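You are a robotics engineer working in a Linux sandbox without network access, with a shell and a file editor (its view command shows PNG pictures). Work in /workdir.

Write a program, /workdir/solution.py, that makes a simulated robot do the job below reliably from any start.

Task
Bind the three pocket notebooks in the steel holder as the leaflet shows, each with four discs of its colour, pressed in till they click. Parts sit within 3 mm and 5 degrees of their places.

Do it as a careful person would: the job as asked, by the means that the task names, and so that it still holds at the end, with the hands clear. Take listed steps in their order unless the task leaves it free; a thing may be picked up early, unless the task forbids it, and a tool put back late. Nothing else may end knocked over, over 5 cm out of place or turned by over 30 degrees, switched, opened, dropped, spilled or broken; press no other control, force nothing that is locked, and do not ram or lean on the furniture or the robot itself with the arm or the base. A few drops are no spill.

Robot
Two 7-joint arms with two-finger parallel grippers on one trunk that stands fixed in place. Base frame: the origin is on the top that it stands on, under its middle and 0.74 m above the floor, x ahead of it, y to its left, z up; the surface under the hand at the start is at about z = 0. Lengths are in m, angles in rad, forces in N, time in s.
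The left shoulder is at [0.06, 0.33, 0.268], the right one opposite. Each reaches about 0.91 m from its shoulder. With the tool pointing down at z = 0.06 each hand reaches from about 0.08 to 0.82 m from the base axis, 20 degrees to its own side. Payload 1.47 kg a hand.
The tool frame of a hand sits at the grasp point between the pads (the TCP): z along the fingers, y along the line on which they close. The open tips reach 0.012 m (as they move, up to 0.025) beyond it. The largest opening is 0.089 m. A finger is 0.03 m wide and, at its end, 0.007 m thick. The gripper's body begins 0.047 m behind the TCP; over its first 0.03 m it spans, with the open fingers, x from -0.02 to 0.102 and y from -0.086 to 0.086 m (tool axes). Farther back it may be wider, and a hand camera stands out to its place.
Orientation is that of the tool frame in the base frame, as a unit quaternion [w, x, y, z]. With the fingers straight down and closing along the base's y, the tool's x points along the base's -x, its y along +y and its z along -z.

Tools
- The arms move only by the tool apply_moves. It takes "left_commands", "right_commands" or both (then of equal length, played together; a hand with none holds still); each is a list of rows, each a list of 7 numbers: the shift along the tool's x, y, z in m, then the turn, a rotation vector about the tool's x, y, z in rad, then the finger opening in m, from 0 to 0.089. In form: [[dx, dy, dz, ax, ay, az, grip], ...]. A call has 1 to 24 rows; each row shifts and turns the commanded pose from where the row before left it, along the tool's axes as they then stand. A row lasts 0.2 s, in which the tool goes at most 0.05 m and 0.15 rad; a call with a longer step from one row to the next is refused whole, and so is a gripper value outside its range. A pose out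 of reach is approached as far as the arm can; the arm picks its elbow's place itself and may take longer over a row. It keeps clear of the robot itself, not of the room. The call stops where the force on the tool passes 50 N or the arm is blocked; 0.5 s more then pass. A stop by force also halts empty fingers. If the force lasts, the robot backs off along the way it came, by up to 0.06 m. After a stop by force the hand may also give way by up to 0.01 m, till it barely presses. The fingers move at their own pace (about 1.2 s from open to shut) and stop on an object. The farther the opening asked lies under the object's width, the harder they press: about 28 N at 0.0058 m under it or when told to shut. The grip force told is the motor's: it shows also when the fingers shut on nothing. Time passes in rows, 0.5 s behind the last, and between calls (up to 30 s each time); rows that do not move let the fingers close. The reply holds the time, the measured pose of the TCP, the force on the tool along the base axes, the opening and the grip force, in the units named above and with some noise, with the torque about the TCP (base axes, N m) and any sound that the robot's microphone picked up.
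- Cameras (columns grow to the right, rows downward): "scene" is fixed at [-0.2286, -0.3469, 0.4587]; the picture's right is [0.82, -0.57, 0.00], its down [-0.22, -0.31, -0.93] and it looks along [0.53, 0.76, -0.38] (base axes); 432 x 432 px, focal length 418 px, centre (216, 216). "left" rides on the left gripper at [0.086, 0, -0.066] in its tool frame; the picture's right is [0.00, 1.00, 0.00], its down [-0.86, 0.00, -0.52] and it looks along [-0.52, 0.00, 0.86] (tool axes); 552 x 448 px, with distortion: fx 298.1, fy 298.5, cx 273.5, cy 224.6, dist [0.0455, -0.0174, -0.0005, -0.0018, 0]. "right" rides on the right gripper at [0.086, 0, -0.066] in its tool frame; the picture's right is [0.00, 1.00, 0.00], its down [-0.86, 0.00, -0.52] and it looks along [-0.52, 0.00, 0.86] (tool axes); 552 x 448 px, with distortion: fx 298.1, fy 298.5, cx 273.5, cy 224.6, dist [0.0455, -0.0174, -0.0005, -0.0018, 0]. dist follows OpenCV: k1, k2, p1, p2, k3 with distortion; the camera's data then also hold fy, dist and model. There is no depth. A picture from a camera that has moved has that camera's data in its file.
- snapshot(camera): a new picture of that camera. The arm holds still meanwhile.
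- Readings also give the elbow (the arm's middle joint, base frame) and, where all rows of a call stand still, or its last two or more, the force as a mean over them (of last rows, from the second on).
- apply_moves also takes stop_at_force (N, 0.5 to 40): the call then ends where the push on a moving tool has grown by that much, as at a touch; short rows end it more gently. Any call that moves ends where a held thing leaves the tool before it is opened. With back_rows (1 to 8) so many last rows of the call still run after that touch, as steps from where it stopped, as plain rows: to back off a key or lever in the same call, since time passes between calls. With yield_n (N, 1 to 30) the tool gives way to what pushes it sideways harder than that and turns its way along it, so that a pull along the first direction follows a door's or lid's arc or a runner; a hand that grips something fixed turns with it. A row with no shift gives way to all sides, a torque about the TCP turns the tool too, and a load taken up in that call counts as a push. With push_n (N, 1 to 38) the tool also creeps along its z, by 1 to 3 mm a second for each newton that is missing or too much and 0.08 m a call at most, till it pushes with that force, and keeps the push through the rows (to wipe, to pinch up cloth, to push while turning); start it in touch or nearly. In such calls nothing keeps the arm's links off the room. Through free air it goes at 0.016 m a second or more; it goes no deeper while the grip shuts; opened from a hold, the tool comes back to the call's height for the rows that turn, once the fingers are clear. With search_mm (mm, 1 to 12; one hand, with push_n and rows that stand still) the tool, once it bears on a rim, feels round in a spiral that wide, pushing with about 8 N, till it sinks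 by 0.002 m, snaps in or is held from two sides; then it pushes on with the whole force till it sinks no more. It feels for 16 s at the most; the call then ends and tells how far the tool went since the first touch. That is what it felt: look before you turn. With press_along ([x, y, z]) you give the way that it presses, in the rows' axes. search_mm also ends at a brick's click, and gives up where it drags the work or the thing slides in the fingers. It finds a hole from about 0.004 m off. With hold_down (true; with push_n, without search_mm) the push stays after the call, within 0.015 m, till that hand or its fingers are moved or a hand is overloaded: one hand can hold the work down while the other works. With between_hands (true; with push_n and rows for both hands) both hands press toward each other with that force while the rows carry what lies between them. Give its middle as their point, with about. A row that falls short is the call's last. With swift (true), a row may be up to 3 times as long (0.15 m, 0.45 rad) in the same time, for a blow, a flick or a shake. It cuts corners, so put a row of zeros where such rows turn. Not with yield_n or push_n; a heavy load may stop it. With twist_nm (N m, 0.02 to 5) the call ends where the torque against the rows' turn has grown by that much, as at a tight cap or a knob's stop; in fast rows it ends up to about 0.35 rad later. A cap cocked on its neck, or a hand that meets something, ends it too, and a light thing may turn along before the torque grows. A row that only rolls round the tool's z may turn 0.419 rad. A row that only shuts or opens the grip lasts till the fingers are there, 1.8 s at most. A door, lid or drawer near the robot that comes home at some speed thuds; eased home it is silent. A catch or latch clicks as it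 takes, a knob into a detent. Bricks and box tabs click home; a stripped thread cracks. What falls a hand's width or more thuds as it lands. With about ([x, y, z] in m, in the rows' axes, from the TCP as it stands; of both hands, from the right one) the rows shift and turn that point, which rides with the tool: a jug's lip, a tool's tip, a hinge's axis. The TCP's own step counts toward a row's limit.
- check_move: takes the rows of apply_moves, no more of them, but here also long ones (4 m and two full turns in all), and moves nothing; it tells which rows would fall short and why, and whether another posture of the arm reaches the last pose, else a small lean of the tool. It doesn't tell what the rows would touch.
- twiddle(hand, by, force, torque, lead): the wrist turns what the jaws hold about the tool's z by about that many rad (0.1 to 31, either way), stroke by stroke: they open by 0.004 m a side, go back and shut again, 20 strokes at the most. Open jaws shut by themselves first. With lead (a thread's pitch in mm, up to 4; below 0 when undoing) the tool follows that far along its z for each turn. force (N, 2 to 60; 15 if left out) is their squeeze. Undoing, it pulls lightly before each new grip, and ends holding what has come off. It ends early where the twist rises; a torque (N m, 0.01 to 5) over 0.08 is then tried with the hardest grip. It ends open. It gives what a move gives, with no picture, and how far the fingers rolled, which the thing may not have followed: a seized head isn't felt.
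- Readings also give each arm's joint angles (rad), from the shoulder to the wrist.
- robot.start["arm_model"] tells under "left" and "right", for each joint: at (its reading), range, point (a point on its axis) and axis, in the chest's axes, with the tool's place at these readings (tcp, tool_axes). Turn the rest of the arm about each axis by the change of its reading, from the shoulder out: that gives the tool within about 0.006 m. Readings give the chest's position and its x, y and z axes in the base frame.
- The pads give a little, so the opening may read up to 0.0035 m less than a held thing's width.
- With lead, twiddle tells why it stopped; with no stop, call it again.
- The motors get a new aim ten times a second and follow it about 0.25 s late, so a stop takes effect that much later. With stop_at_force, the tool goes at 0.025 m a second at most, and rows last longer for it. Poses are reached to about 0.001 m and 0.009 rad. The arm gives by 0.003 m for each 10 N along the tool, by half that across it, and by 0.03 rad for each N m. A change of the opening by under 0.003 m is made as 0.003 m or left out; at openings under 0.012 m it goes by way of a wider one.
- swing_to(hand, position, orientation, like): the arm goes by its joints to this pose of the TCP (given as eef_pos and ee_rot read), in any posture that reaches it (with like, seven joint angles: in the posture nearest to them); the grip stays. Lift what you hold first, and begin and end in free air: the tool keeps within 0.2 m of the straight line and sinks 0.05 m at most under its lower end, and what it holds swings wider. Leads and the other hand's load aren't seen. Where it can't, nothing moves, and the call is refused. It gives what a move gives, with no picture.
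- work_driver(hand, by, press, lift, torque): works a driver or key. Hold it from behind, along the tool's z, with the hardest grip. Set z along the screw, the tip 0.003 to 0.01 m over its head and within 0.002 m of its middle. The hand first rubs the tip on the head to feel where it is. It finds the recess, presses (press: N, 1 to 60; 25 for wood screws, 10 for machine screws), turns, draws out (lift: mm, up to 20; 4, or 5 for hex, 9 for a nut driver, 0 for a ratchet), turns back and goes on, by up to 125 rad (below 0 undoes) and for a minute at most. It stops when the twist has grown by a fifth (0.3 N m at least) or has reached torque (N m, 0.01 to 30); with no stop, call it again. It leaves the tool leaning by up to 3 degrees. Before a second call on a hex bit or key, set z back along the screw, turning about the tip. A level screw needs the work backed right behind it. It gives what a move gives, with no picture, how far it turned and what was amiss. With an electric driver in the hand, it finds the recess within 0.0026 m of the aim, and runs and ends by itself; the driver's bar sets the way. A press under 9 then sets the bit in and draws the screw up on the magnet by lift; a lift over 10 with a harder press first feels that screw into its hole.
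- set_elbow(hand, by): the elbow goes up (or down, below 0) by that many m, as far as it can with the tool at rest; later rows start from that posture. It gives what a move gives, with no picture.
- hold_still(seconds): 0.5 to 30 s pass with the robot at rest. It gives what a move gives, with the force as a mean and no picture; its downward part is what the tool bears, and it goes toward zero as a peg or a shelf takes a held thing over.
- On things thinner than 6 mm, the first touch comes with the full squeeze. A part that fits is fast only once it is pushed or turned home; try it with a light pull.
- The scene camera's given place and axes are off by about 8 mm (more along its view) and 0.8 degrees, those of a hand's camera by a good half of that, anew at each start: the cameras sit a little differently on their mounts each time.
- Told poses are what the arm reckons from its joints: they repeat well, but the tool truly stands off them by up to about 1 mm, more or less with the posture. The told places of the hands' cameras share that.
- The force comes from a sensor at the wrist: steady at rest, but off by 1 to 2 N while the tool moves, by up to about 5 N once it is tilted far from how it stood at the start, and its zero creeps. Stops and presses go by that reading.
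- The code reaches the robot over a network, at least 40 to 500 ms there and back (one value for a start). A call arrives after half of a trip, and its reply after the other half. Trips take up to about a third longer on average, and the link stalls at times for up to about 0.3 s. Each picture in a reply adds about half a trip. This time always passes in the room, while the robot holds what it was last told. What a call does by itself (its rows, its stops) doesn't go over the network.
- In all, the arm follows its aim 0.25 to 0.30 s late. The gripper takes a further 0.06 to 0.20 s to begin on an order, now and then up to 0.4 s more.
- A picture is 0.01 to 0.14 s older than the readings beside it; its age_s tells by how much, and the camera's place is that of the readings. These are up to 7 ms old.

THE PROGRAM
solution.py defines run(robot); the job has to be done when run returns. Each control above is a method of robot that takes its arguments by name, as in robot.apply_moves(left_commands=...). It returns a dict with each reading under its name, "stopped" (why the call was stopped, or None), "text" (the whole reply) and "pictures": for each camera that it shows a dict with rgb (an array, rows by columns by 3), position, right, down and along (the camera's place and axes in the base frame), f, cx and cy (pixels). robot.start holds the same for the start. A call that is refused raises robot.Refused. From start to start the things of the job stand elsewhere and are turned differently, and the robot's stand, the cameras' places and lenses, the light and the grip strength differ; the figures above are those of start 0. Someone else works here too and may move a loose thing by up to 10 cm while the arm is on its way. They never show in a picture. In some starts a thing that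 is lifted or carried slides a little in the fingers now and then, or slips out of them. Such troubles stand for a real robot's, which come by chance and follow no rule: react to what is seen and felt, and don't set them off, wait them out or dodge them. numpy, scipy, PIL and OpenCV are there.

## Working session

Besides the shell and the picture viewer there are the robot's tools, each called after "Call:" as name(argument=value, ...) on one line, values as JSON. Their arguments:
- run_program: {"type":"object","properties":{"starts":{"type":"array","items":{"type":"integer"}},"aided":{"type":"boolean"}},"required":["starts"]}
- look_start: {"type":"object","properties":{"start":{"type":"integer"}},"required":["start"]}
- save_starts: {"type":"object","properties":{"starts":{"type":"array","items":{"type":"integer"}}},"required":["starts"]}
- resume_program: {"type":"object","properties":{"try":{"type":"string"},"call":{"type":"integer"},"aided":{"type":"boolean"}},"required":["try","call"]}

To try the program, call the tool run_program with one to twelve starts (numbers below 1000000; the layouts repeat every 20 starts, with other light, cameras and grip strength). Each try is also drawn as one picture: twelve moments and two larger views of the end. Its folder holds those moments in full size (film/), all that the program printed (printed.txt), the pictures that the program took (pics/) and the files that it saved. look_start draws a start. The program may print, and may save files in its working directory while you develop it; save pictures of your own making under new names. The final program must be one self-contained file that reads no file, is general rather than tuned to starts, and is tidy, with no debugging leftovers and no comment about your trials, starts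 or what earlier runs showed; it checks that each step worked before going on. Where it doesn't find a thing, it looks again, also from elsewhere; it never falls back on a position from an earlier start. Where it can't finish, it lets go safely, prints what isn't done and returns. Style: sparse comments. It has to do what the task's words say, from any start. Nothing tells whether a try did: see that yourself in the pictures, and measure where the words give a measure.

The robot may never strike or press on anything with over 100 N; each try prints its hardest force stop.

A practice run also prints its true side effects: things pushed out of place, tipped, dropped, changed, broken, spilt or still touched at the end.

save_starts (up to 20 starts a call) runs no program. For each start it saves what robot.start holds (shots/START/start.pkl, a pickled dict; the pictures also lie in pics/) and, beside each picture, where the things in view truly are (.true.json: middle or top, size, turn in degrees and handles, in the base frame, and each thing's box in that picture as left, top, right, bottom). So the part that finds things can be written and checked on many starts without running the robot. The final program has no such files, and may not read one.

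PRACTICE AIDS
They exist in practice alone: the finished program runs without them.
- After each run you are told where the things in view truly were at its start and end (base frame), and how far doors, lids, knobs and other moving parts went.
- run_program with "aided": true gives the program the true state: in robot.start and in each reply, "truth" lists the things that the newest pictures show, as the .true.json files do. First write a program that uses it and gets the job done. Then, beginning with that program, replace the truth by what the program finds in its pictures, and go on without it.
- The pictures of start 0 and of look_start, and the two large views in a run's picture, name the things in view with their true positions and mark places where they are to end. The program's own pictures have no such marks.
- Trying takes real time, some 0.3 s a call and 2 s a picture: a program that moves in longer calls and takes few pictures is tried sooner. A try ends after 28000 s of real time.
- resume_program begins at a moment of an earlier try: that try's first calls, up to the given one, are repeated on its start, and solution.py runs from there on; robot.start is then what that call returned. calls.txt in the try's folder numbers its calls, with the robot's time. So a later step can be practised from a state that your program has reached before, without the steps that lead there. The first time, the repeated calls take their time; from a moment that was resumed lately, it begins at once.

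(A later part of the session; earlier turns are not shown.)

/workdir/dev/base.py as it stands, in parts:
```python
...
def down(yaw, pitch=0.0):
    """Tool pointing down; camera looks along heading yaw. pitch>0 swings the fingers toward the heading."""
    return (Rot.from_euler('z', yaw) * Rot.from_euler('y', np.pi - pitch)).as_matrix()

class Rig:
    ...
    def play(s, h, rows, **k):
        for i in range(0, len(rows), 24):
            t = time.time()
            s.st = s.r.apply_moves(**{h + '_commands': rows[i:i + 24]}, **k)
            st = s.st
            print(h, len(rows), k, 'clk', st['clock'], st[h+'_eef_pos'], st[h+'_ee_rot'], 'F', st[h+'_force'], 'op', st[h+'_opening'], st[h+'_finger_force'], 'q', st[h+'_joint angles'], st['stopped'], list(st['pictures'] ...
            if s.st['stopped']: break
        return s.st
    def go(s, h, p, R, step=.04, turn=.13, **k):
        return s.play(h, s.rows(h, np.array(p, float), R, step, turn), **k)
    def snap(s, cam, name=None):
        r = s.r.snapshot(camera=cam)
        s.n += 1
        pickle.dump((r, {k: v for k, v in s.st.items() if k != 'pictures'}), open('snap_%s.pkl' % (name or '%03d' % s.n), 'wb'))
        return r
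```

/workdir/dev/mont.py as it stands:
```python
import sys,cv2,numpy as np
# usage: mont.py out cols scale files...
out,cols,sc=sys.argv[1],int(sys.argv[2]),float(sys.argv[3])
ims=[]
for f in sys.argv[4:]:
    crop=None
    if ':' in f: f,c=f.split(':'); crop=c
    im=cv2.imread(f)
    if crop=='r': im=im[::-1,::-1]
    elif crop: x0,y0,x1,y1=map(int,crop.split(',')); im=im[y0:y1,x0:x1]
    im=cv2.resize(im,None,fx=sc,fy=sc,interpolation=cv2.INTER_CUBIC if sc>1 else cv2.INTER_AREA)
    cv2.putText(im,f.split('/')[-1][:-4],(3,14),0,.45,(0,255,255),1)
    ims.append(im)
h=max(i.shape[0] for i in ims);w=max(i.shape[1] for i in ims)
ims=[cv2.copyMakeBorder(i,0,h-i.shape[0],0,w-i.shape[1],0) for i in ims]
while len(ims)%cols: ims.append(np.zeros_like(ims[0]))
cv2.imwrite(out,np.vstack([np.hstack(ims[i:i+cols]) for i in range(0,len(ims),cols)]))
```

View /workdir/tmp/a.png

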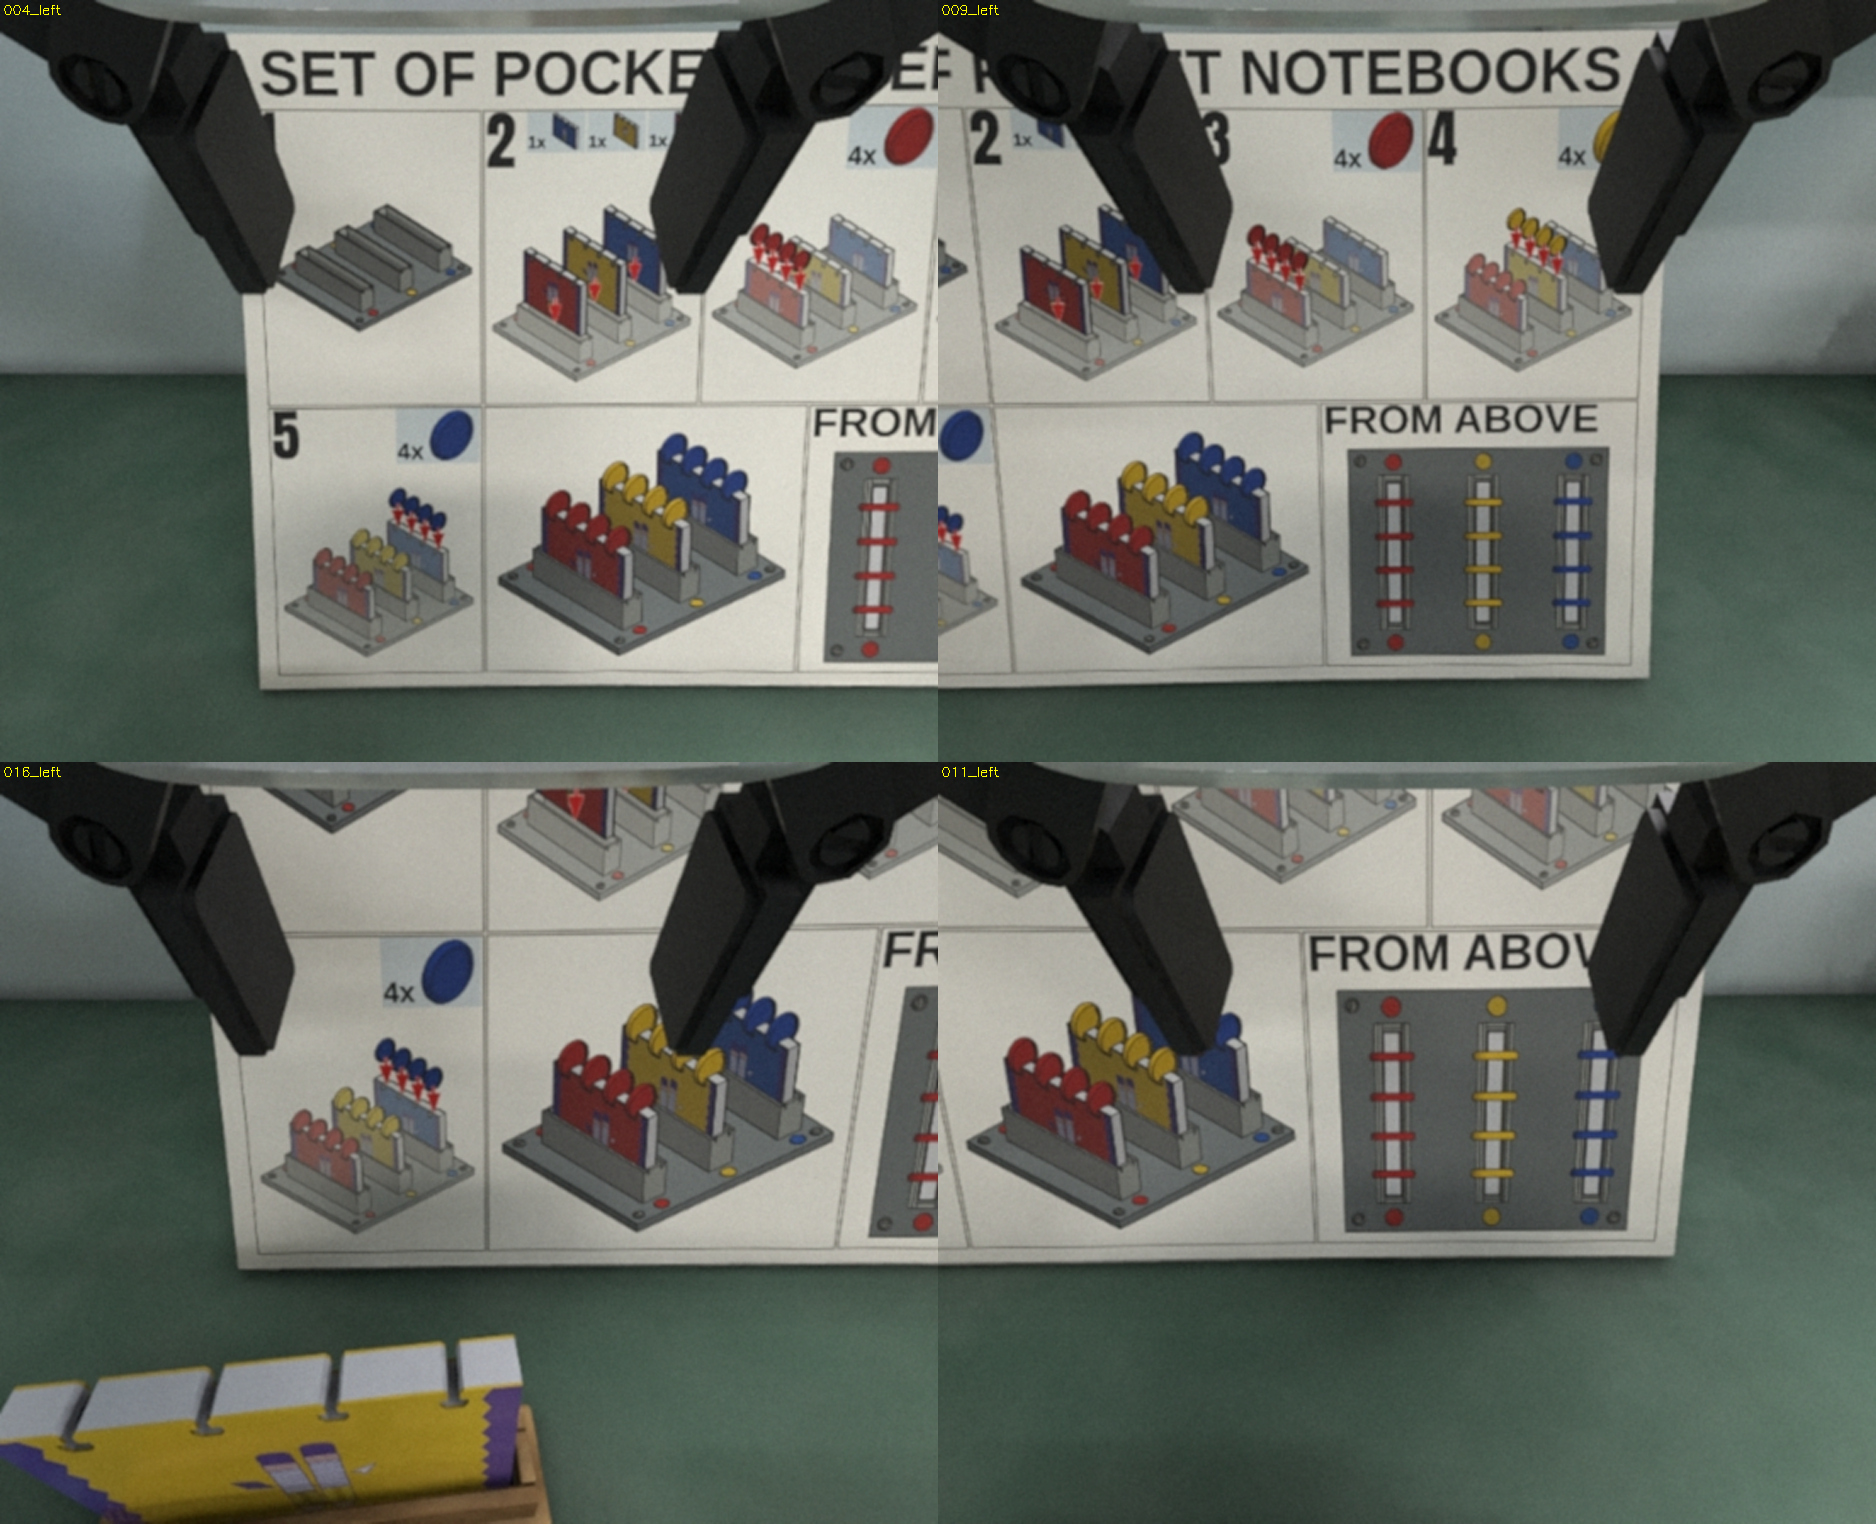

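View /workdir/tmp/b.png

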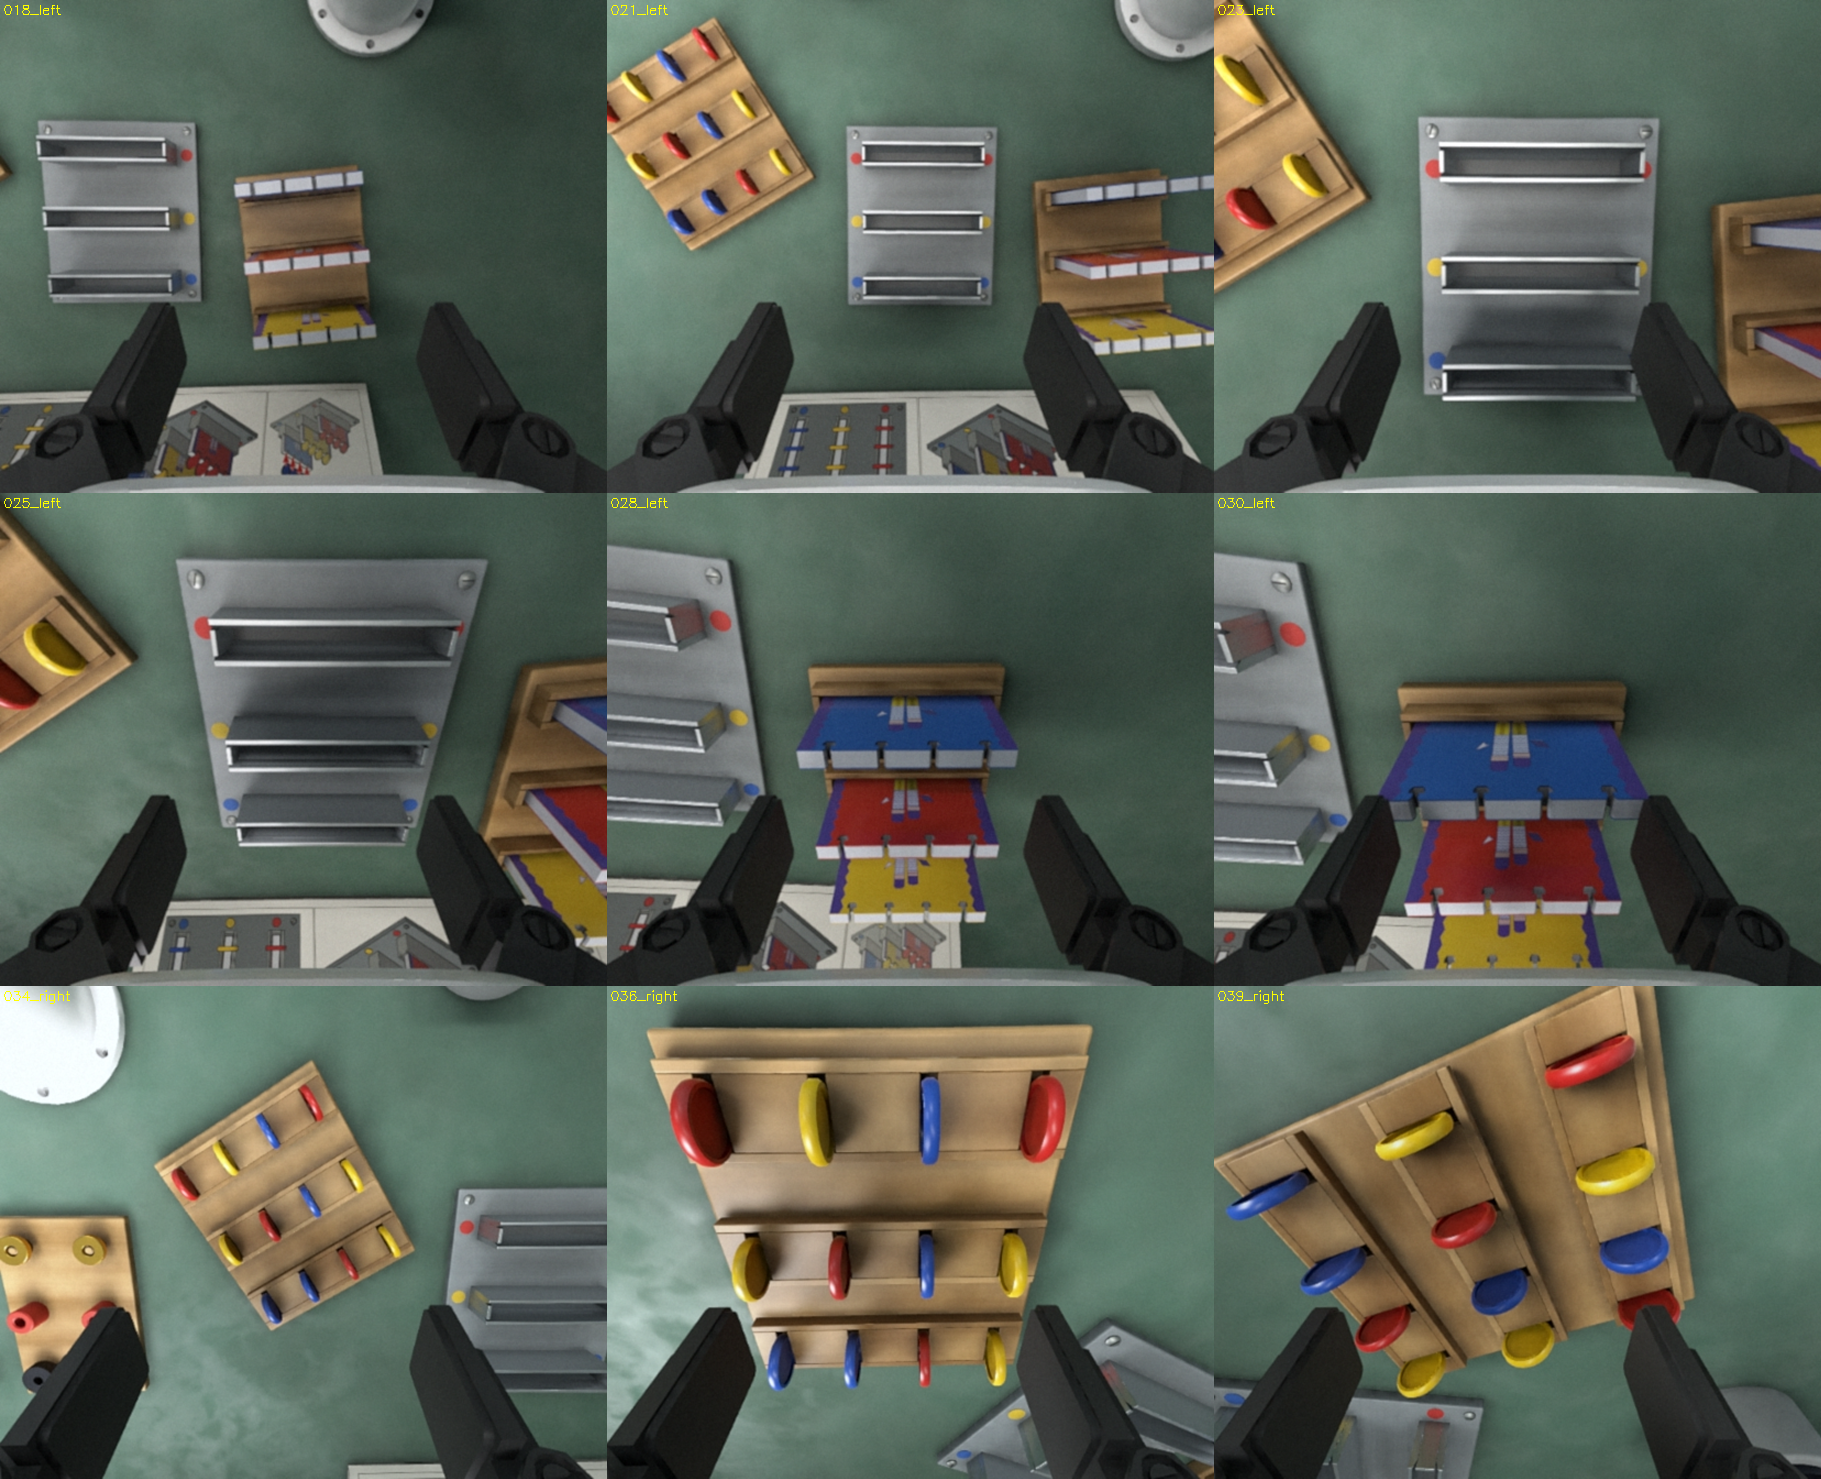

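```bash
cd /workdir; cat > dev/zoom.py <<'EOF'
import sys,cv2,numpy as np
# zoom.py out scale file:x0,y0,x1,y1 ... (with tick marks)
out,sc=sys.argv[1],int(sys.argv[2]); ims=[]
for a in sys.argv[3:]:
    f,c=a.split(':'); x0,y0,x1,y1=map(int,c.split(','))
    im=cv2.resize(cv2.imread(f)[y0:y1,x0:x1],None,fx=sc,fy=sc,interpolation=cv2.INTER_CUBIC)
    im=(255*(im/255.)**.75).astype(np.uint8)
    for x in range((x0//20+1)*20,x1,20):
        u=int((x-x0+.5)*sc); cv2.line(im,(u,0),(u,8),(0,255,255)); cv2.putText(im,str(x),(u-12,20),0,.4,(0,255,255))
    for y in range((y0//20+1)*20,y1,20):
        v=int((y-y0+.5)*sc); cv2.line(im,(0,v),(8,v),(0,255,255)); cv2.putText(im,str(y),(10,v+4),0,.4,(0,255,255))
    ims.append(im)
h=max(i.shape[0] for i in ims)
cv2.imwrite(out,np.hstack([cv2.copyMakeBorder(i,0,h-i.shape[0],0,4,0) for i in ims]))
EOF
P=runs/003_start6/pics; python3 dev/zoom.py tmp/a.png 4 $P/025_left.png:150,50,300,330 $P/028_left.png:0,40,260,320
```

```text
(no output)
```

View /workdir/tmp/a.png

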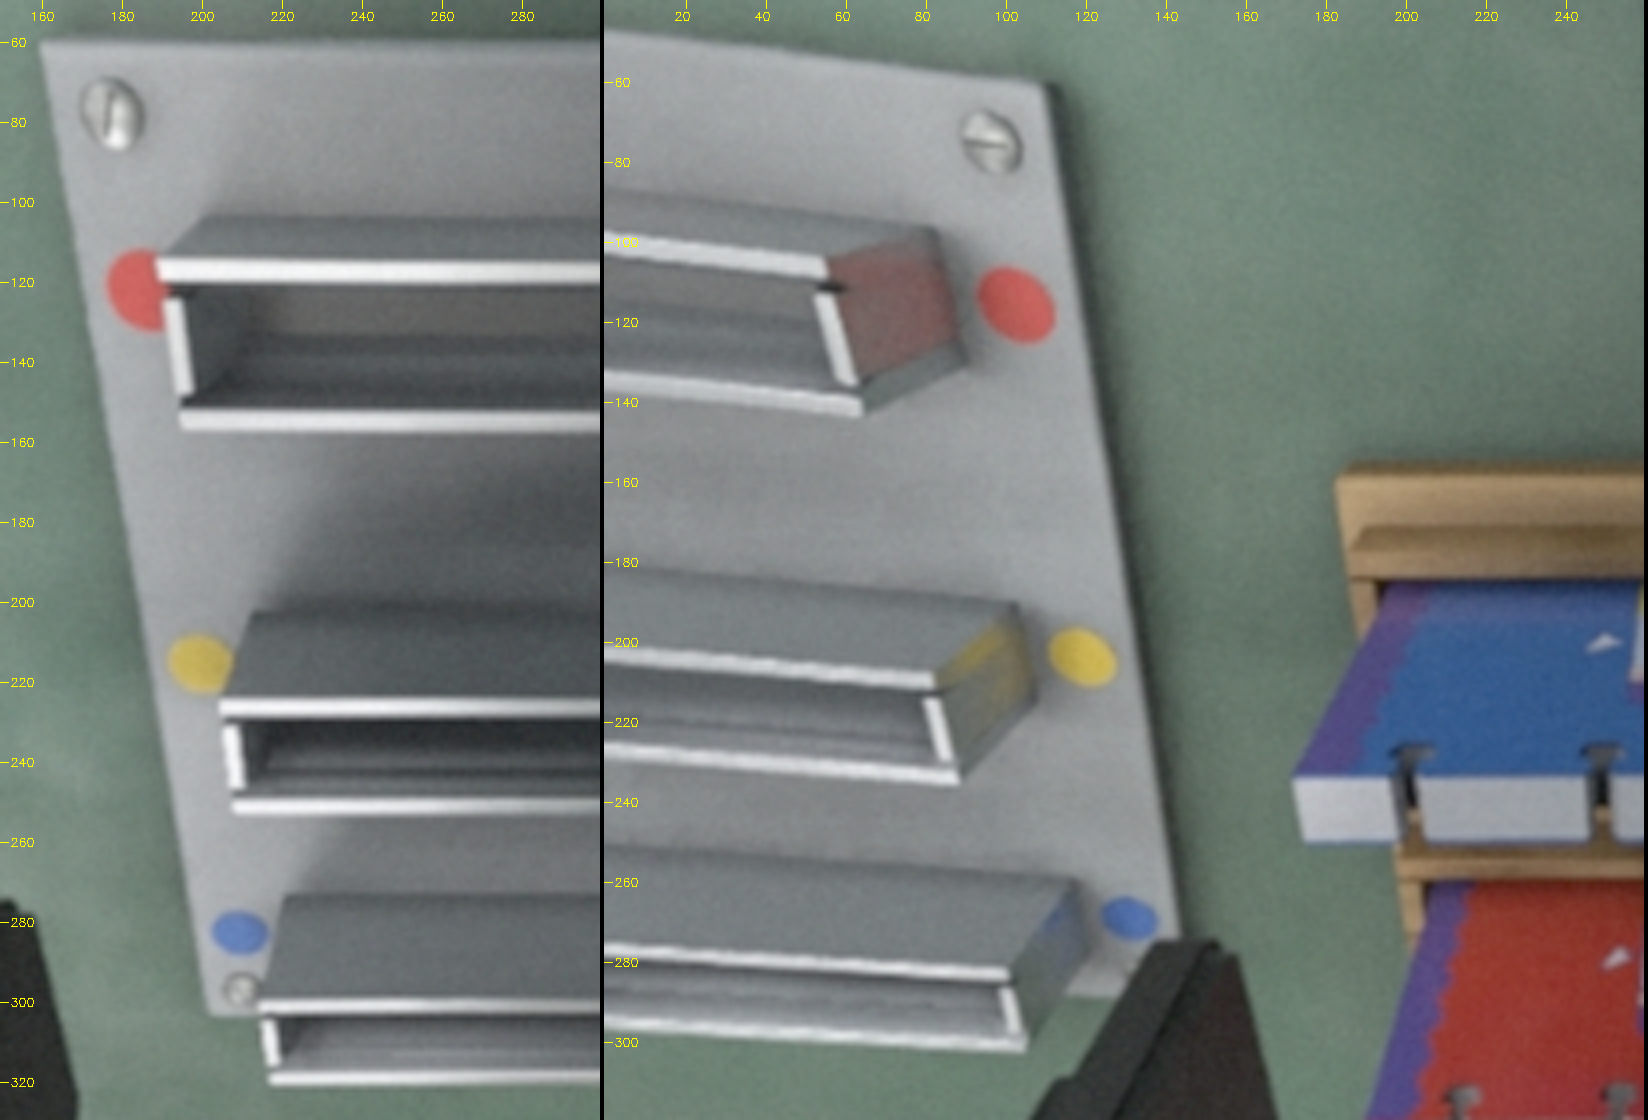

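```bash
cd /workdir; cat > dev/cam.py <<'EOF'
import json, numpy as np, cv2
from scipy.spatial.transform import Rotation as Rot
class View:
    def __init__(s, pic):
        s.rgb = pic['rgb']
        s.p0 = np.array(pic['position'], float)
        s.R0 = Rot.from_matrix(np.array([pic['right'], pic['down'], pic['along']], float).T).as_matrix()
        s.K = np.array([[pic['f'], 0, pic['cx']], [0, pic.get('fy', pic['f']), pic['cy']], [0, 0, 1.]])
        s.dist = np.array(pic.get('dist', [0] * 5), float)
        s.fix(np.zeros(6))
    def fix(s, c):
        s.p = s.p0 + s.R0 @ c[:3]; s.R = s.R0 @ Rot.from_rotvec(c[3:6]).as_matrix(); return s
    def proj(s, P):
        q = (np.asarray(P, float) - s.p) @ s.R
        x, y = q[..., 0] / q[..., 2], q[..., 1] / q[..., 2]
        k1, k2, p1, p2, k3 = s.dist; r = x * x + y * y
        g = 1 + r * (k1 + r * (k2 + r * k3))
        return np.stack([s.K[0,0] * (x * g + 2 * p1 * x * y + p2 * (r + 2 * x * x)) + s.K[0,2],
                         s.K[1,1] * (y * g + p1 * (r + 2 * y * y) + 2 * p2 * x * y) + s.K[1,2]], -1)
    def ray(s, uv):
        uv = np.asarray(uv, float)
        n = cv2.undistortPoints(uv.reshape(-1, 1, 2), s.K, s.dist).reshape(uv.shape)
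        d = np.concatenate([n, np.ones_like(n[..., :1])], -1) @ s.R.T
        return d / np.linalg.norm(d, axis=-1, keepdims=True)
    def hit(s, uv, z):
        d = s.ray(uv); return s.p + d * ((z - s.p[2]) / d[..., 2:])
def load(f):
    d = json.load(open(f[:-4] + '.json')); d['rgb'] = cv2.imread(f)[:, :, ::-1].copy(); return View(d)
def tri(obs):
    A = np.zeros((3, 3)); b = np.zeros(3)
    for v, uv in obs:
        d = v.ray(uv); M = np.eye(3) - np.outer(d, d); A += M; b += M @ v.p
    return np.linalg.solve(A, b)
EOF
cd dev; python3 -c "
from cam import *
np.set_printoptions(precision=4,suppress=True)
P='../runs/003_start6/pics/'
a=load(P+'025_left.png');b=load(P+'028_left.png');c=load(P+'023_left.png')
print('yellow dot L',tri([(a,(391,215)),(b,(119,203.5))]))
print('blue dot L',tri([(a,(373,282)),(b,(131,269))]))
print('rim corner',tri([(a,(417,115)),(b,(55,104))]))
print('plate corner',tri([(a,(443,60)),(b,(109,60.5))]))
for n,uv,z in [('plate',(160,60),.006),('plate',(443,60),.006),('plate',(201,303),.006),('dot',(186,122),.006),('dot',(199,215),.006),('dot',(209,282.5),.006),('dot',(373,282),.006),('rim',(188,114),.036),('rim',(189,119),.036),('rim',(194.5,152),.036),('rim',(195,156.5),.036),('rim',(417,115),.036),('rim',(204,224.5),.036),('rim',(207.5,252.5),.036),('rim',(214,299.5),.036),('rim',(216.5,320),.036),('end',(191,124),.036),('end',(195.5,124),.036),('end',(194,147.5),.036),('foot',(201,103),.006),('foot',(213,202),.006)]:
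  print(n,a.hit(uv,z))
for uv in [(171.5,233.5),(174,249.5),(196,233.5),(203,233.5),(245.5,233.5),(251,233.5),(373,233.5)]: print(b.hit(uv,.086))
"
```

```text
yellow dot L [ 0.2903  0.1432 -0.0028]
blue dot L [ 0.3558  0.1422 -0.0045]
rim corner [0.2165 0.1323 0.0233]
plate corner [ 0.1941  0.1523 -0.006 ]
plate [0.1937 0.001  0.006 ]
plate [0.1939 0.1465 0.006 ]
plate [ 0.3692 -0.0008  0.006 ]
dot [0.2242 0.0093 0.006 ]
dot [0.2854 0.0084 0.006 ]
dot [0.3467 0.0083 0.006 ]
dot [0.3458 0.1375 0.006 ]
rim [0.2138 0.0194 0.036 ]
rim [0.216  0.0195 0.036 ]
rim [0.2318 0.0198 0.036 ]
rim [0.2341 0.0197 0.036 ]
rim [0.2144 0.1266 0.036 ]
rim [0.2745 0.0192 0.036 ]
rim [0.2947 0.0188 0.036 ]
rim [0.3345 0.0187 0.036 ]
rim [0.3548 0.0184 0.036 ]
end [0.2183 0.0201 0.036 ]
end [0.2183 0.0222 0.036 ]
end [0.2296 0.0199 0.036 ]
foot [0.214  0.0192 0.006 ]
foot [0.2754 0.019  0.006 ]
[0.2543 0.2104 0.086 ]
[0.2635 0.2109 0.086 ]
[0.2532 0.2217 0.086 ]
[0.2529 0.225  0.086 ]
[0.251  0.2448 0.086 ]
[0.2508 0.2474 0.086 ]
[0.2453 0.3045 0.086 ]
```

```bash
cd /workdir; cat dev/base.py > solution.py; cat >> solution.py <<'EOF'

def quat(R):
    q = Rot.from_matrix(R).as_quat(); return [float(q[3]), *map(float, q[:3])]

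def run(robot):
    g = Rig(robot)
    H = np.array([.29, .073, 0])
    def sw(h, p, R, **k):
        try:
            g.st = robot.swing_to(hand=h, position=list(map(float, p)), orientation=quat(R), **k)
            print('swing', p, g.st['text'].replace('\n', ' | '))
        except robot.Refused as e:
            print('refused', e)
    g.go('left', [.30, .073, .2], down(0))
    for i in range(3): g.play('left', [[0, 0, 0, 0, 0, 0, .089]])
    for i in range(4): g.play('left', [[0, .0003, 0, 0, 0, 0, .089]])
    for i in range(4): g.play('left', [[0, -.0003, 0, 0, 0, 0, .089]])
    for i in range(2):
        g.play('left', [[0, .04, 0, 0, 0, 0, .089]]); g.play('left', [[0, -.01, 0, 0, 0, 0, .089]] * 4)
    for yaw, pitch, z in [(-.6, -.3, .12), (0, -.5, .09), (0, 0, .06), (.8, -.2, .1), (1.57, 0, .07), (1.57, -.5, .1), (2.6, -.2, .12)]:
        R = down(yaw, pitch)
        g.go('left', H + [0, 0, z] + np.array([np.cos(yaw), np.sin(yaw), 0]) * (-.08 * pitch), R); g.snap('left')
    g.go('left', [.35, .2, .2], down(0))
    for yaw, pitch, p in [(0.1, -.5, [.30, .262, .10]), (0.1, 0, [.29, .262, .103]), (0.1, .4, [.24, .257, .11]), (1.67, 0, [.322, .275, .11]), (2.9, 0, [.38, .272, .11])]:
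        g.go('left', p, down(yaw, pitch)); g.snap('left')
    g.go('left', [.35, .2, .2], down(2.9))
    sw('left', [.3, .073, .12], down(-1.57)); g.snap('left')
    for op in (.06, .03, .012, 0):
        g.grip['left'] = op; g.play('left', [[0, 0, 0, 0, 0, 0, op]]); g.snap('left')
    g.go('left', [.3, .2, .15], down(-1.57))
    g.go('right', [.3, -.05, .25], down(1.57, .7)); g.snap('right')
    g.go('left', [.3, .2, .15], down(-3.14)); g.snap('right')
    g.grip['left'] = .02; g.play('left', [[0, 0, 0, 0, 0, 0, .02]]); g.snap('right')
    g.grip['left'] = .089; g.play('left', [[0, 0, 0, 0, 0, 0, .089]]); g.snap('right')
EOF
```

```text
(no output)
```

Call:
run_program(starts=[6], aided=true)

```text
start 6: the program ran to its end; ended at 84 s after 61 calls; force stops 0; side effects: die plate is still touched; picture: runs/004_start6/film.png
truly, at the start (base frame, m): pocket notebook middle [0.322, 0.265, 0.049], turned -84.0 degrees; pocket notebook middle [0.387, 0.272, 0.049], turned -84.0 degrees; pocket notebook middle [0.258, 0.259, 0.049], turned -84.0 degrees; binding disc middle [0.124, -0.128, 0.026], turned -59.0 degrees; binding disc middle [0.183, -0.226, 0.026], turned -59.0 degrees; binding disc middle [0.216, -0.161, 0.026], turned -59.0 degrees; binding disc middle [0.249, -0.096, 0.026], turned -59.0 degrees; binding disc middle [0.163, -0.193, 0.026], turned -59.0 degrees; binding disc middle [0.177, -0.096, 0.026], turned -59.0 degrees; binding disc middle [0.236, -0.194, 0.026], turned -59.0 degrees; binding disc middle [0.23, -0.064, 0.026], turned -59.0 degrees; binding disc middle [0.143, -0.161, 0.026], turned -59.0 degrees; binding disc middle [0.196, -0.129, 0.026], turned -59.0 degrees; binding disc middle [0.269,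 -0.129, 0.026], turned -59.0 degrees; binding disc middle [0.289, -0.161, 0.026], turned -59.0 degrees; leaflet middle [0.571, 0.125, 0.133], turned -89.0 degrees
truly, at the end (base frame, m): pocket notebook middle [0.322, 0.265, 0.049], turned -84.0 degrees; pocket notebook middle [0.387, 0.272, 0.049], turned -84.0 degrees; pocket notebook middle [0.258, 0.259, 0.049], turned -84.0 degrees; binding disc middle [0.124, -0.128, 0.026], turned -59.0 degrees; binding disc middle [0.183, -0.226, 0.026], turned -59.0 degrees; binding disc middle [0.216, -0.161, 0.026], turned -59.0 degrees; binding disc middle [0.249, -0.096, 0.026], turned -59.0 degrees; binding disc middle [0.163, -0.193, 0.026], turned -59.0 degrees; binding disc middle [0.177, -0.096, 0.026], turned -59.0 degrees; binding disc middle [0.236, -0.194, 0.026], turned -59.0 degrees; binding disc middle [0.23, -0.064, 0.026], turned -59.0 degrees; binding disc middle [0.143, -0.161, 0.026], turned -59.0 degrees; binding disc middle [0.196, -0.129, 0.026], turned -59.0 degrees; binding disc middle [0.269, -0.129, 0.026], turned -59.0 degrees; binding disc middle [0.289, -0.161, 0.026], turned -59.0 degrees; notebook rack middle [0.322, 0.265, 0.013], turned -84.0 degrees
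89 0.1 q [1.634, -1.021, -0.976, 2.531, -0.798, 1.41, 0.887] None [] 1.2s
swing [0.3, 0.073, 0.12] clock: 61.0 | left_eef_pos: [0.2999, 0.073, 0.1192] | left_ee_rot: [0.0, 0.706, 0.708, 0.001] | left_force: [-0.1, 0.2, -0.3] | left_wrist_torque: [-0.04, 0.02, 0.0] | left_opening: 0.0889 | left_finger_force: 0.0 | left_joint angles: [0.415, -0.243, 0.412, 2.618, 0.138, 0.752, 2.29] | left_elbow: [0.03, 0.32, 0.5641] | right_eef_pos: [0.4038, -0.2252, 0.3192] | right_ee_rot: [0.0, -0.001, 1.0, -0.001] | right_force: [0.2, 0.1, -0.1] | right_wrist_torque: [-0.02, 0.03, 0.0] | right_opening: 0.0889 | right_finger_force: 0.0 | right_joint angles: [1.349, -0.639, -0.778, 2.152, -0.435, 1.487, -2.424] | right_elbow: [0.064, -0.479, 0.5259] | chest position: [0.0, -0.0001, 0.2679] | chest axes: [[1.0, 0.0, 0.0], [0.0, 1.0, 0.0], [0.0, 0.0, 1.0]]
left 1 {} clk 63.2 [0.2999, 0.073, 0.1203] [0.001, 0.707, 0.707, 0.001] F [0.1, 0.0, 0.0] op 0.0601 0.0 q [0.417, -0.246, 0.41, 2.62, 0.138, 0.75, 2.286] None [] 1.1s
left 1 {} clk 65.3 [0.2999, 0.073, 0.1202] [0.001, 0.707, 0.707, 0.001] F [0.1, 0.1, 0.0] op 0.0299 0.0 q [0.417, -0.246, 0.41, 2.62, 0.138, 0.75, 2.286] None [] 1.1s
left 1 {} clk 67.3 [0.2999, 0.0729, 0.1202] [0.001, 0.707, 0.707, 0.001] F [0.0, 0.0, -0.1] op 0.0121 0.0 q [0.417, -0.246, 0.41, 2.62, 0.138, 0.75, 2.286] None [] 0.9s
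left 1 {} clk 69.1 [0.2999, 0.073, 0.1202] [0.001, 0.707, 0.707, 0.001] F [0.0, 0.1, -0.2] op 0.0 22.7 q [0.417, -0.246, 0.41, 2.62, 0.138, 0.75, 2.286] None [] 0.9s
left 4 {} clk 71.3 [0.2991, 0.2002, 0.1493] [-0.001, 0.706, 0.708, -0.002] F [0.1, -0.1, 0.1] op 0.0 22.7 q [0.325, -0.618, 0.175, 2.819, 0.129, 0.939, 1.963] None [] 1.2s
right 13 {} clk 75.1 [0.3002, -0.0504, 0.2514] [0.246, -0.662, 0.666, 0.24] F [0.4, -1.4, 1.2] op 0.0889 0.1 q [2.162, -2.007, -1.016, 2.667, -1.346, 1.508, -3.068] stopped in row 13 (right hand): the arm was blocked (forearm on something outside); the commanded pose is now the measured one [] 2.6s
left 13 {} clk 79.1 [0.2995, 0.1994, 0.1509] [-0.003, 1.0, -0.002, 0.002] F [-0.1, 0.2, 0.1] op 0.0 22.7 q [0.637, -0.618, -0.14, 2.815, -0.106, 0.941, 0.585] None [] 3.3s
left 1 {} clk 81.0 [0.2996, 0.1995, 0.151] [-0.003, 1.0, 0.0, 0.002] F [0.0, 0.0, 0.1] op 0.02 0.3 q [0.637, -0.618, -0.138, 2.815, -0.106, 0.941, 0.586] None [] 1.2s
left 1 {} clk 83.7 [0.2996, 0.1995, 0.1509] [-0.003, 1.0, 0.0, 0.002] F [0.0, 0.1, 0.1] op 0.0889 0.0 q [0.637, -0.618, -0.138, 2.815, -0.106, 0.941, 0.586] None [] 1.6s
```

```bash
cd /workdir; grep -v swing runs/004_start6/printed.txt | sed 's/F \[.*q \[/q [/' | cut -c1-170 | head -32; P=runs/004_start6/pics; python3 dev/mont.py tmp/b.png 5 0.72 $(ls $P/*.png | tail -n +4 | grep -v xx | sed '14d')
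```

```text
left 5 {} clk 1.9 [0.2996, 0.0732, 0.1996] [0.001, 0.0, 1.0, 0.0] q [0.822, -0.372, -0.002, 2.494, -0.002, 1.016, -2.32] None [] 1.2s
left 1 {} clk 2.9 [0.3001, 0.0733, 0.1999] [0.001, 0.0, 1.0, -0.001] q [0.822, -0.372, -0.003, 2.494, -0.002, 1.018, -2.321] None [] 0.6s
left 1 {} clk 4.0 [0.3001, 0.0733, 0.1999] [0.001, 0.0, 1.0, -0.001] q [0.822, -0.372, -0.003, 2.494, -0.002, 1.018, -2.321] None [] 0.6s
left 1 {} clk 5.1 [0.3001, 0.0733, 0.1999] [0.001, 0.0, 1.0, -0.001] q [0.822, -0.372, -0.003, 2.494, -0.002, 1.018, -2.321] None [] 0.7s
left 1 {} clk 6.2 [0.3001, 0.0733, 0.1999] [0.001, 0.0, 1.0, -0.001] q [0.822, -0.372, -0.003, 2.494, -0.002, 1.018, -2.321] None [] 1.4s
left 1 {} clk 7.3 [0.3001, 0.0733, 0.1999] [0.001, 0.0, 1.0, -0.001] q [0.822, -0.372, -0.003, 2.494, -0.002, 1.018, -2.321] None [] 0.8s
left 1 {} clk 8.4 [0.3001, 0.0733, 0.1999] [0.001, 0.0, 1.0, -0.001] q [0.822, -0.372, -0.003, 2.494, -0.002, 1.018, -2.321] None [] 0.8s
left 1 {} clk 9.4 [0.3002, 0.0746, 0.1997] [0.001, 0.0, 1.0, -0.001] q [0.822, -0.374, -0.005, 2.496, -0.002, 1.018, -2.323] None [] 0.7s
left 1 {} clk 10.5 [0.3002, 0.0745, 0.1998] [0.001, 0.0, 1.0, -0.001] q [0.822, -0.374, -0.005, 2.496, -0.002, 1.018, -2.323] None [] 0.7s
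left 1 {} clk 11.6 [0.3003, 0.0732, 0.2] [0.001, 0.0, 1.0, -0.001] q [0.822, -0.372, -0.003, 2.494, -0.002, 1.018, -2.321] None [] 1.1s
left 1 {} clk 12.8 [0.3003, 0.0733, 0.1999] [0.001, 0.0, 1.0, -0.001] q [0.822, -0.372, -0.003, 2.494, -0.002, 1.016, -2.321] None [] 0.7s
left 1 {} clk 13.8 [0.3003, 0.0733, 0.1999] [0.001, 0.0, 1.0, -0.001] q [0.822, -0.372, -0.003, 2.494, -0.002, 1.016, -2.321] None [] 0.7s
left 1 {} clk 15.0 [0.3, 0.1129, 0.2001] [0.001, 0.0, 1.0, -0.003] q [0.791, -0.48, -0.052, 2.578, -0.026, 1.038, -2.384] None [] 0.7s
left 4 {} clk 16.6 [0.2999, 0.0728, 0.1999] [0.001, 0.0, 1.0, 0.0] q [0.824, -0.37, -0.002, 2.492, -0.002, 1.018, -2.32] None [] 1.1s
left 1 {} clk 17.7 [0.2997, 0.1136, 0.2002] [0.001, 0.0, 1.0, -0.002] q [0.789, -0.482, -0.052, 2.58, -0.026, 1.038, -2.386] None [] 1.3s
left 4 {} clk 19.4 [0.3002, 0.0724, 0.1995] [0.001, 0.0, 1.0, 0.0] q [0.824, -0.367, -0.002, 2.492, -0.002, 1.016, -2.32] None [] 1.2s
left 6 {} clk 21.4 [0.3099, 0.06, 0.12] [-0.144, 0.294, 0.944, 0.042] q [0.871, 0.044, -0.082, 2.29, 0.07, 1.105, -2.997] None [] 1.4s
left 5 {} clk 23.9 [0.3295, 0.0736, 0.0903] [-0.247, -0.003, 0.969, 0.004] q [0.754, 0.211, -0.154, 2.203, 0.325, 1.18, -2.731] None [] 1.3s
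left 4 {} clk 26.1 [0.2899, 0.0731, 0.0599] [-0.002, 0.0, 1.0, -0.003] q [0.878, -0.077, -0.04, 2.693, 0.007, 0.524, -2.309] None [] 1.3s
left 7 {} clk 28.9 [0.3012, 0.0836, 0.1006] [-0.089, -0.386, 0.917, -0.041] q [0.794, -0.19, -0.089, 2.658, 0.281, 0.698, -1.857] None [] 1.5s
left 7 {} clk 31.8 [0.2898, 0.0731, 0.0694] [0.0, 0.708, -0.706, -0.001] q [0.707, -0.106, 0.138, 2.686, 0.028, 0.565, -0.747] None [] 1.9s
left 4 {} clk 34.0 [0.2899, 0.1136, 0.0999] [-0.176, -0.685, 0.685, -0.174] q [0.955, -0.459, -0.375, 2.969, 0.686, 0.4, -1.592] None [] 1.1s
left 9 {} clk 37.2 [0.2768, 0.0812, 0.1207] [0.025, 0.959, -0.267, 0.096] q [0.382, -0.49, 0.576, 2.843, 0.349, 0.559, 0.099] None [] 2.0s
left 21 {} clk 42.7 [0.3498, 0.1996, 0.1995] [0.002, 0.003, 1.0, -0.004] q [0.738, -0.525, -0.293, 2.594, -0.164, 1.052, -2.583] None [] 3.2s
left 4 {} clk 44.4 [0.3002, 0.2627, 0.1005] [-0.249, -0.053, 0.967, -0.009] q [0.721, -0.143, -0.555, 2.566, 0.063, 1.183, -2.882] None [] 1.6s
left 4 {} clk 46.6 [0.2903, 0.2618, 0.1027] [0.001, -0.047, 0.999, -0.001] q [0.569, -0.677, -0.344, 2.986, -0.29, 0.822, -2.552] None [] 1.1s
left 4 {} clk 49.1 [0.2571, 0.2585, 0.1078] [0.13, -0.05, 0.99, 0.005] q [1.292, -1.805, -1.026, 3.163, -1.283, 1.742, -1.782] None [] 1.5s
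left 13 {} clk 53.0 [0.3224, 0.2753, 0.1099] [0.0, 0.743, -0.669, -0.001] q [1.415, -1.33, -1.187, 2.786, -1.129, 1.475, -0.38] None [] 2.1s
left 10 {} clk 56.4 [0.3799, 0.2712, 0.1095] [-0.003, 0.993, -0.122, -0.001] q [1.518, -1.052, -1.283, 2.62, -1.068, 1.265, 0.749] None [] 2.0s
left 3 {} clk 58.4 [0.3489, 0.2011, 0.2009] [0.002, 0.993, -0.122, 0.002] q [1.634, -1.021, -0.976, 2.531, -0.798, 1.41, 0.887] None [] 1.2s
left 1 {} clk 63.2 [0.2999, 0.073, 0.1203] [0.001, 0.707, 0.707, 0.001] q [0.417, -0.246, 0.41, 2.62, 0.138, 0.75, 2.286] None [] 1.1s
left 1 {} clk 65.3 [0.2999, 0.073, 0.1202] [0.001, 0.707, 0.707, 0.001] q [0.417, -0.246, 0.41, 2.62, 0.138, 0.75, 2.286] None [] 1.1s
```

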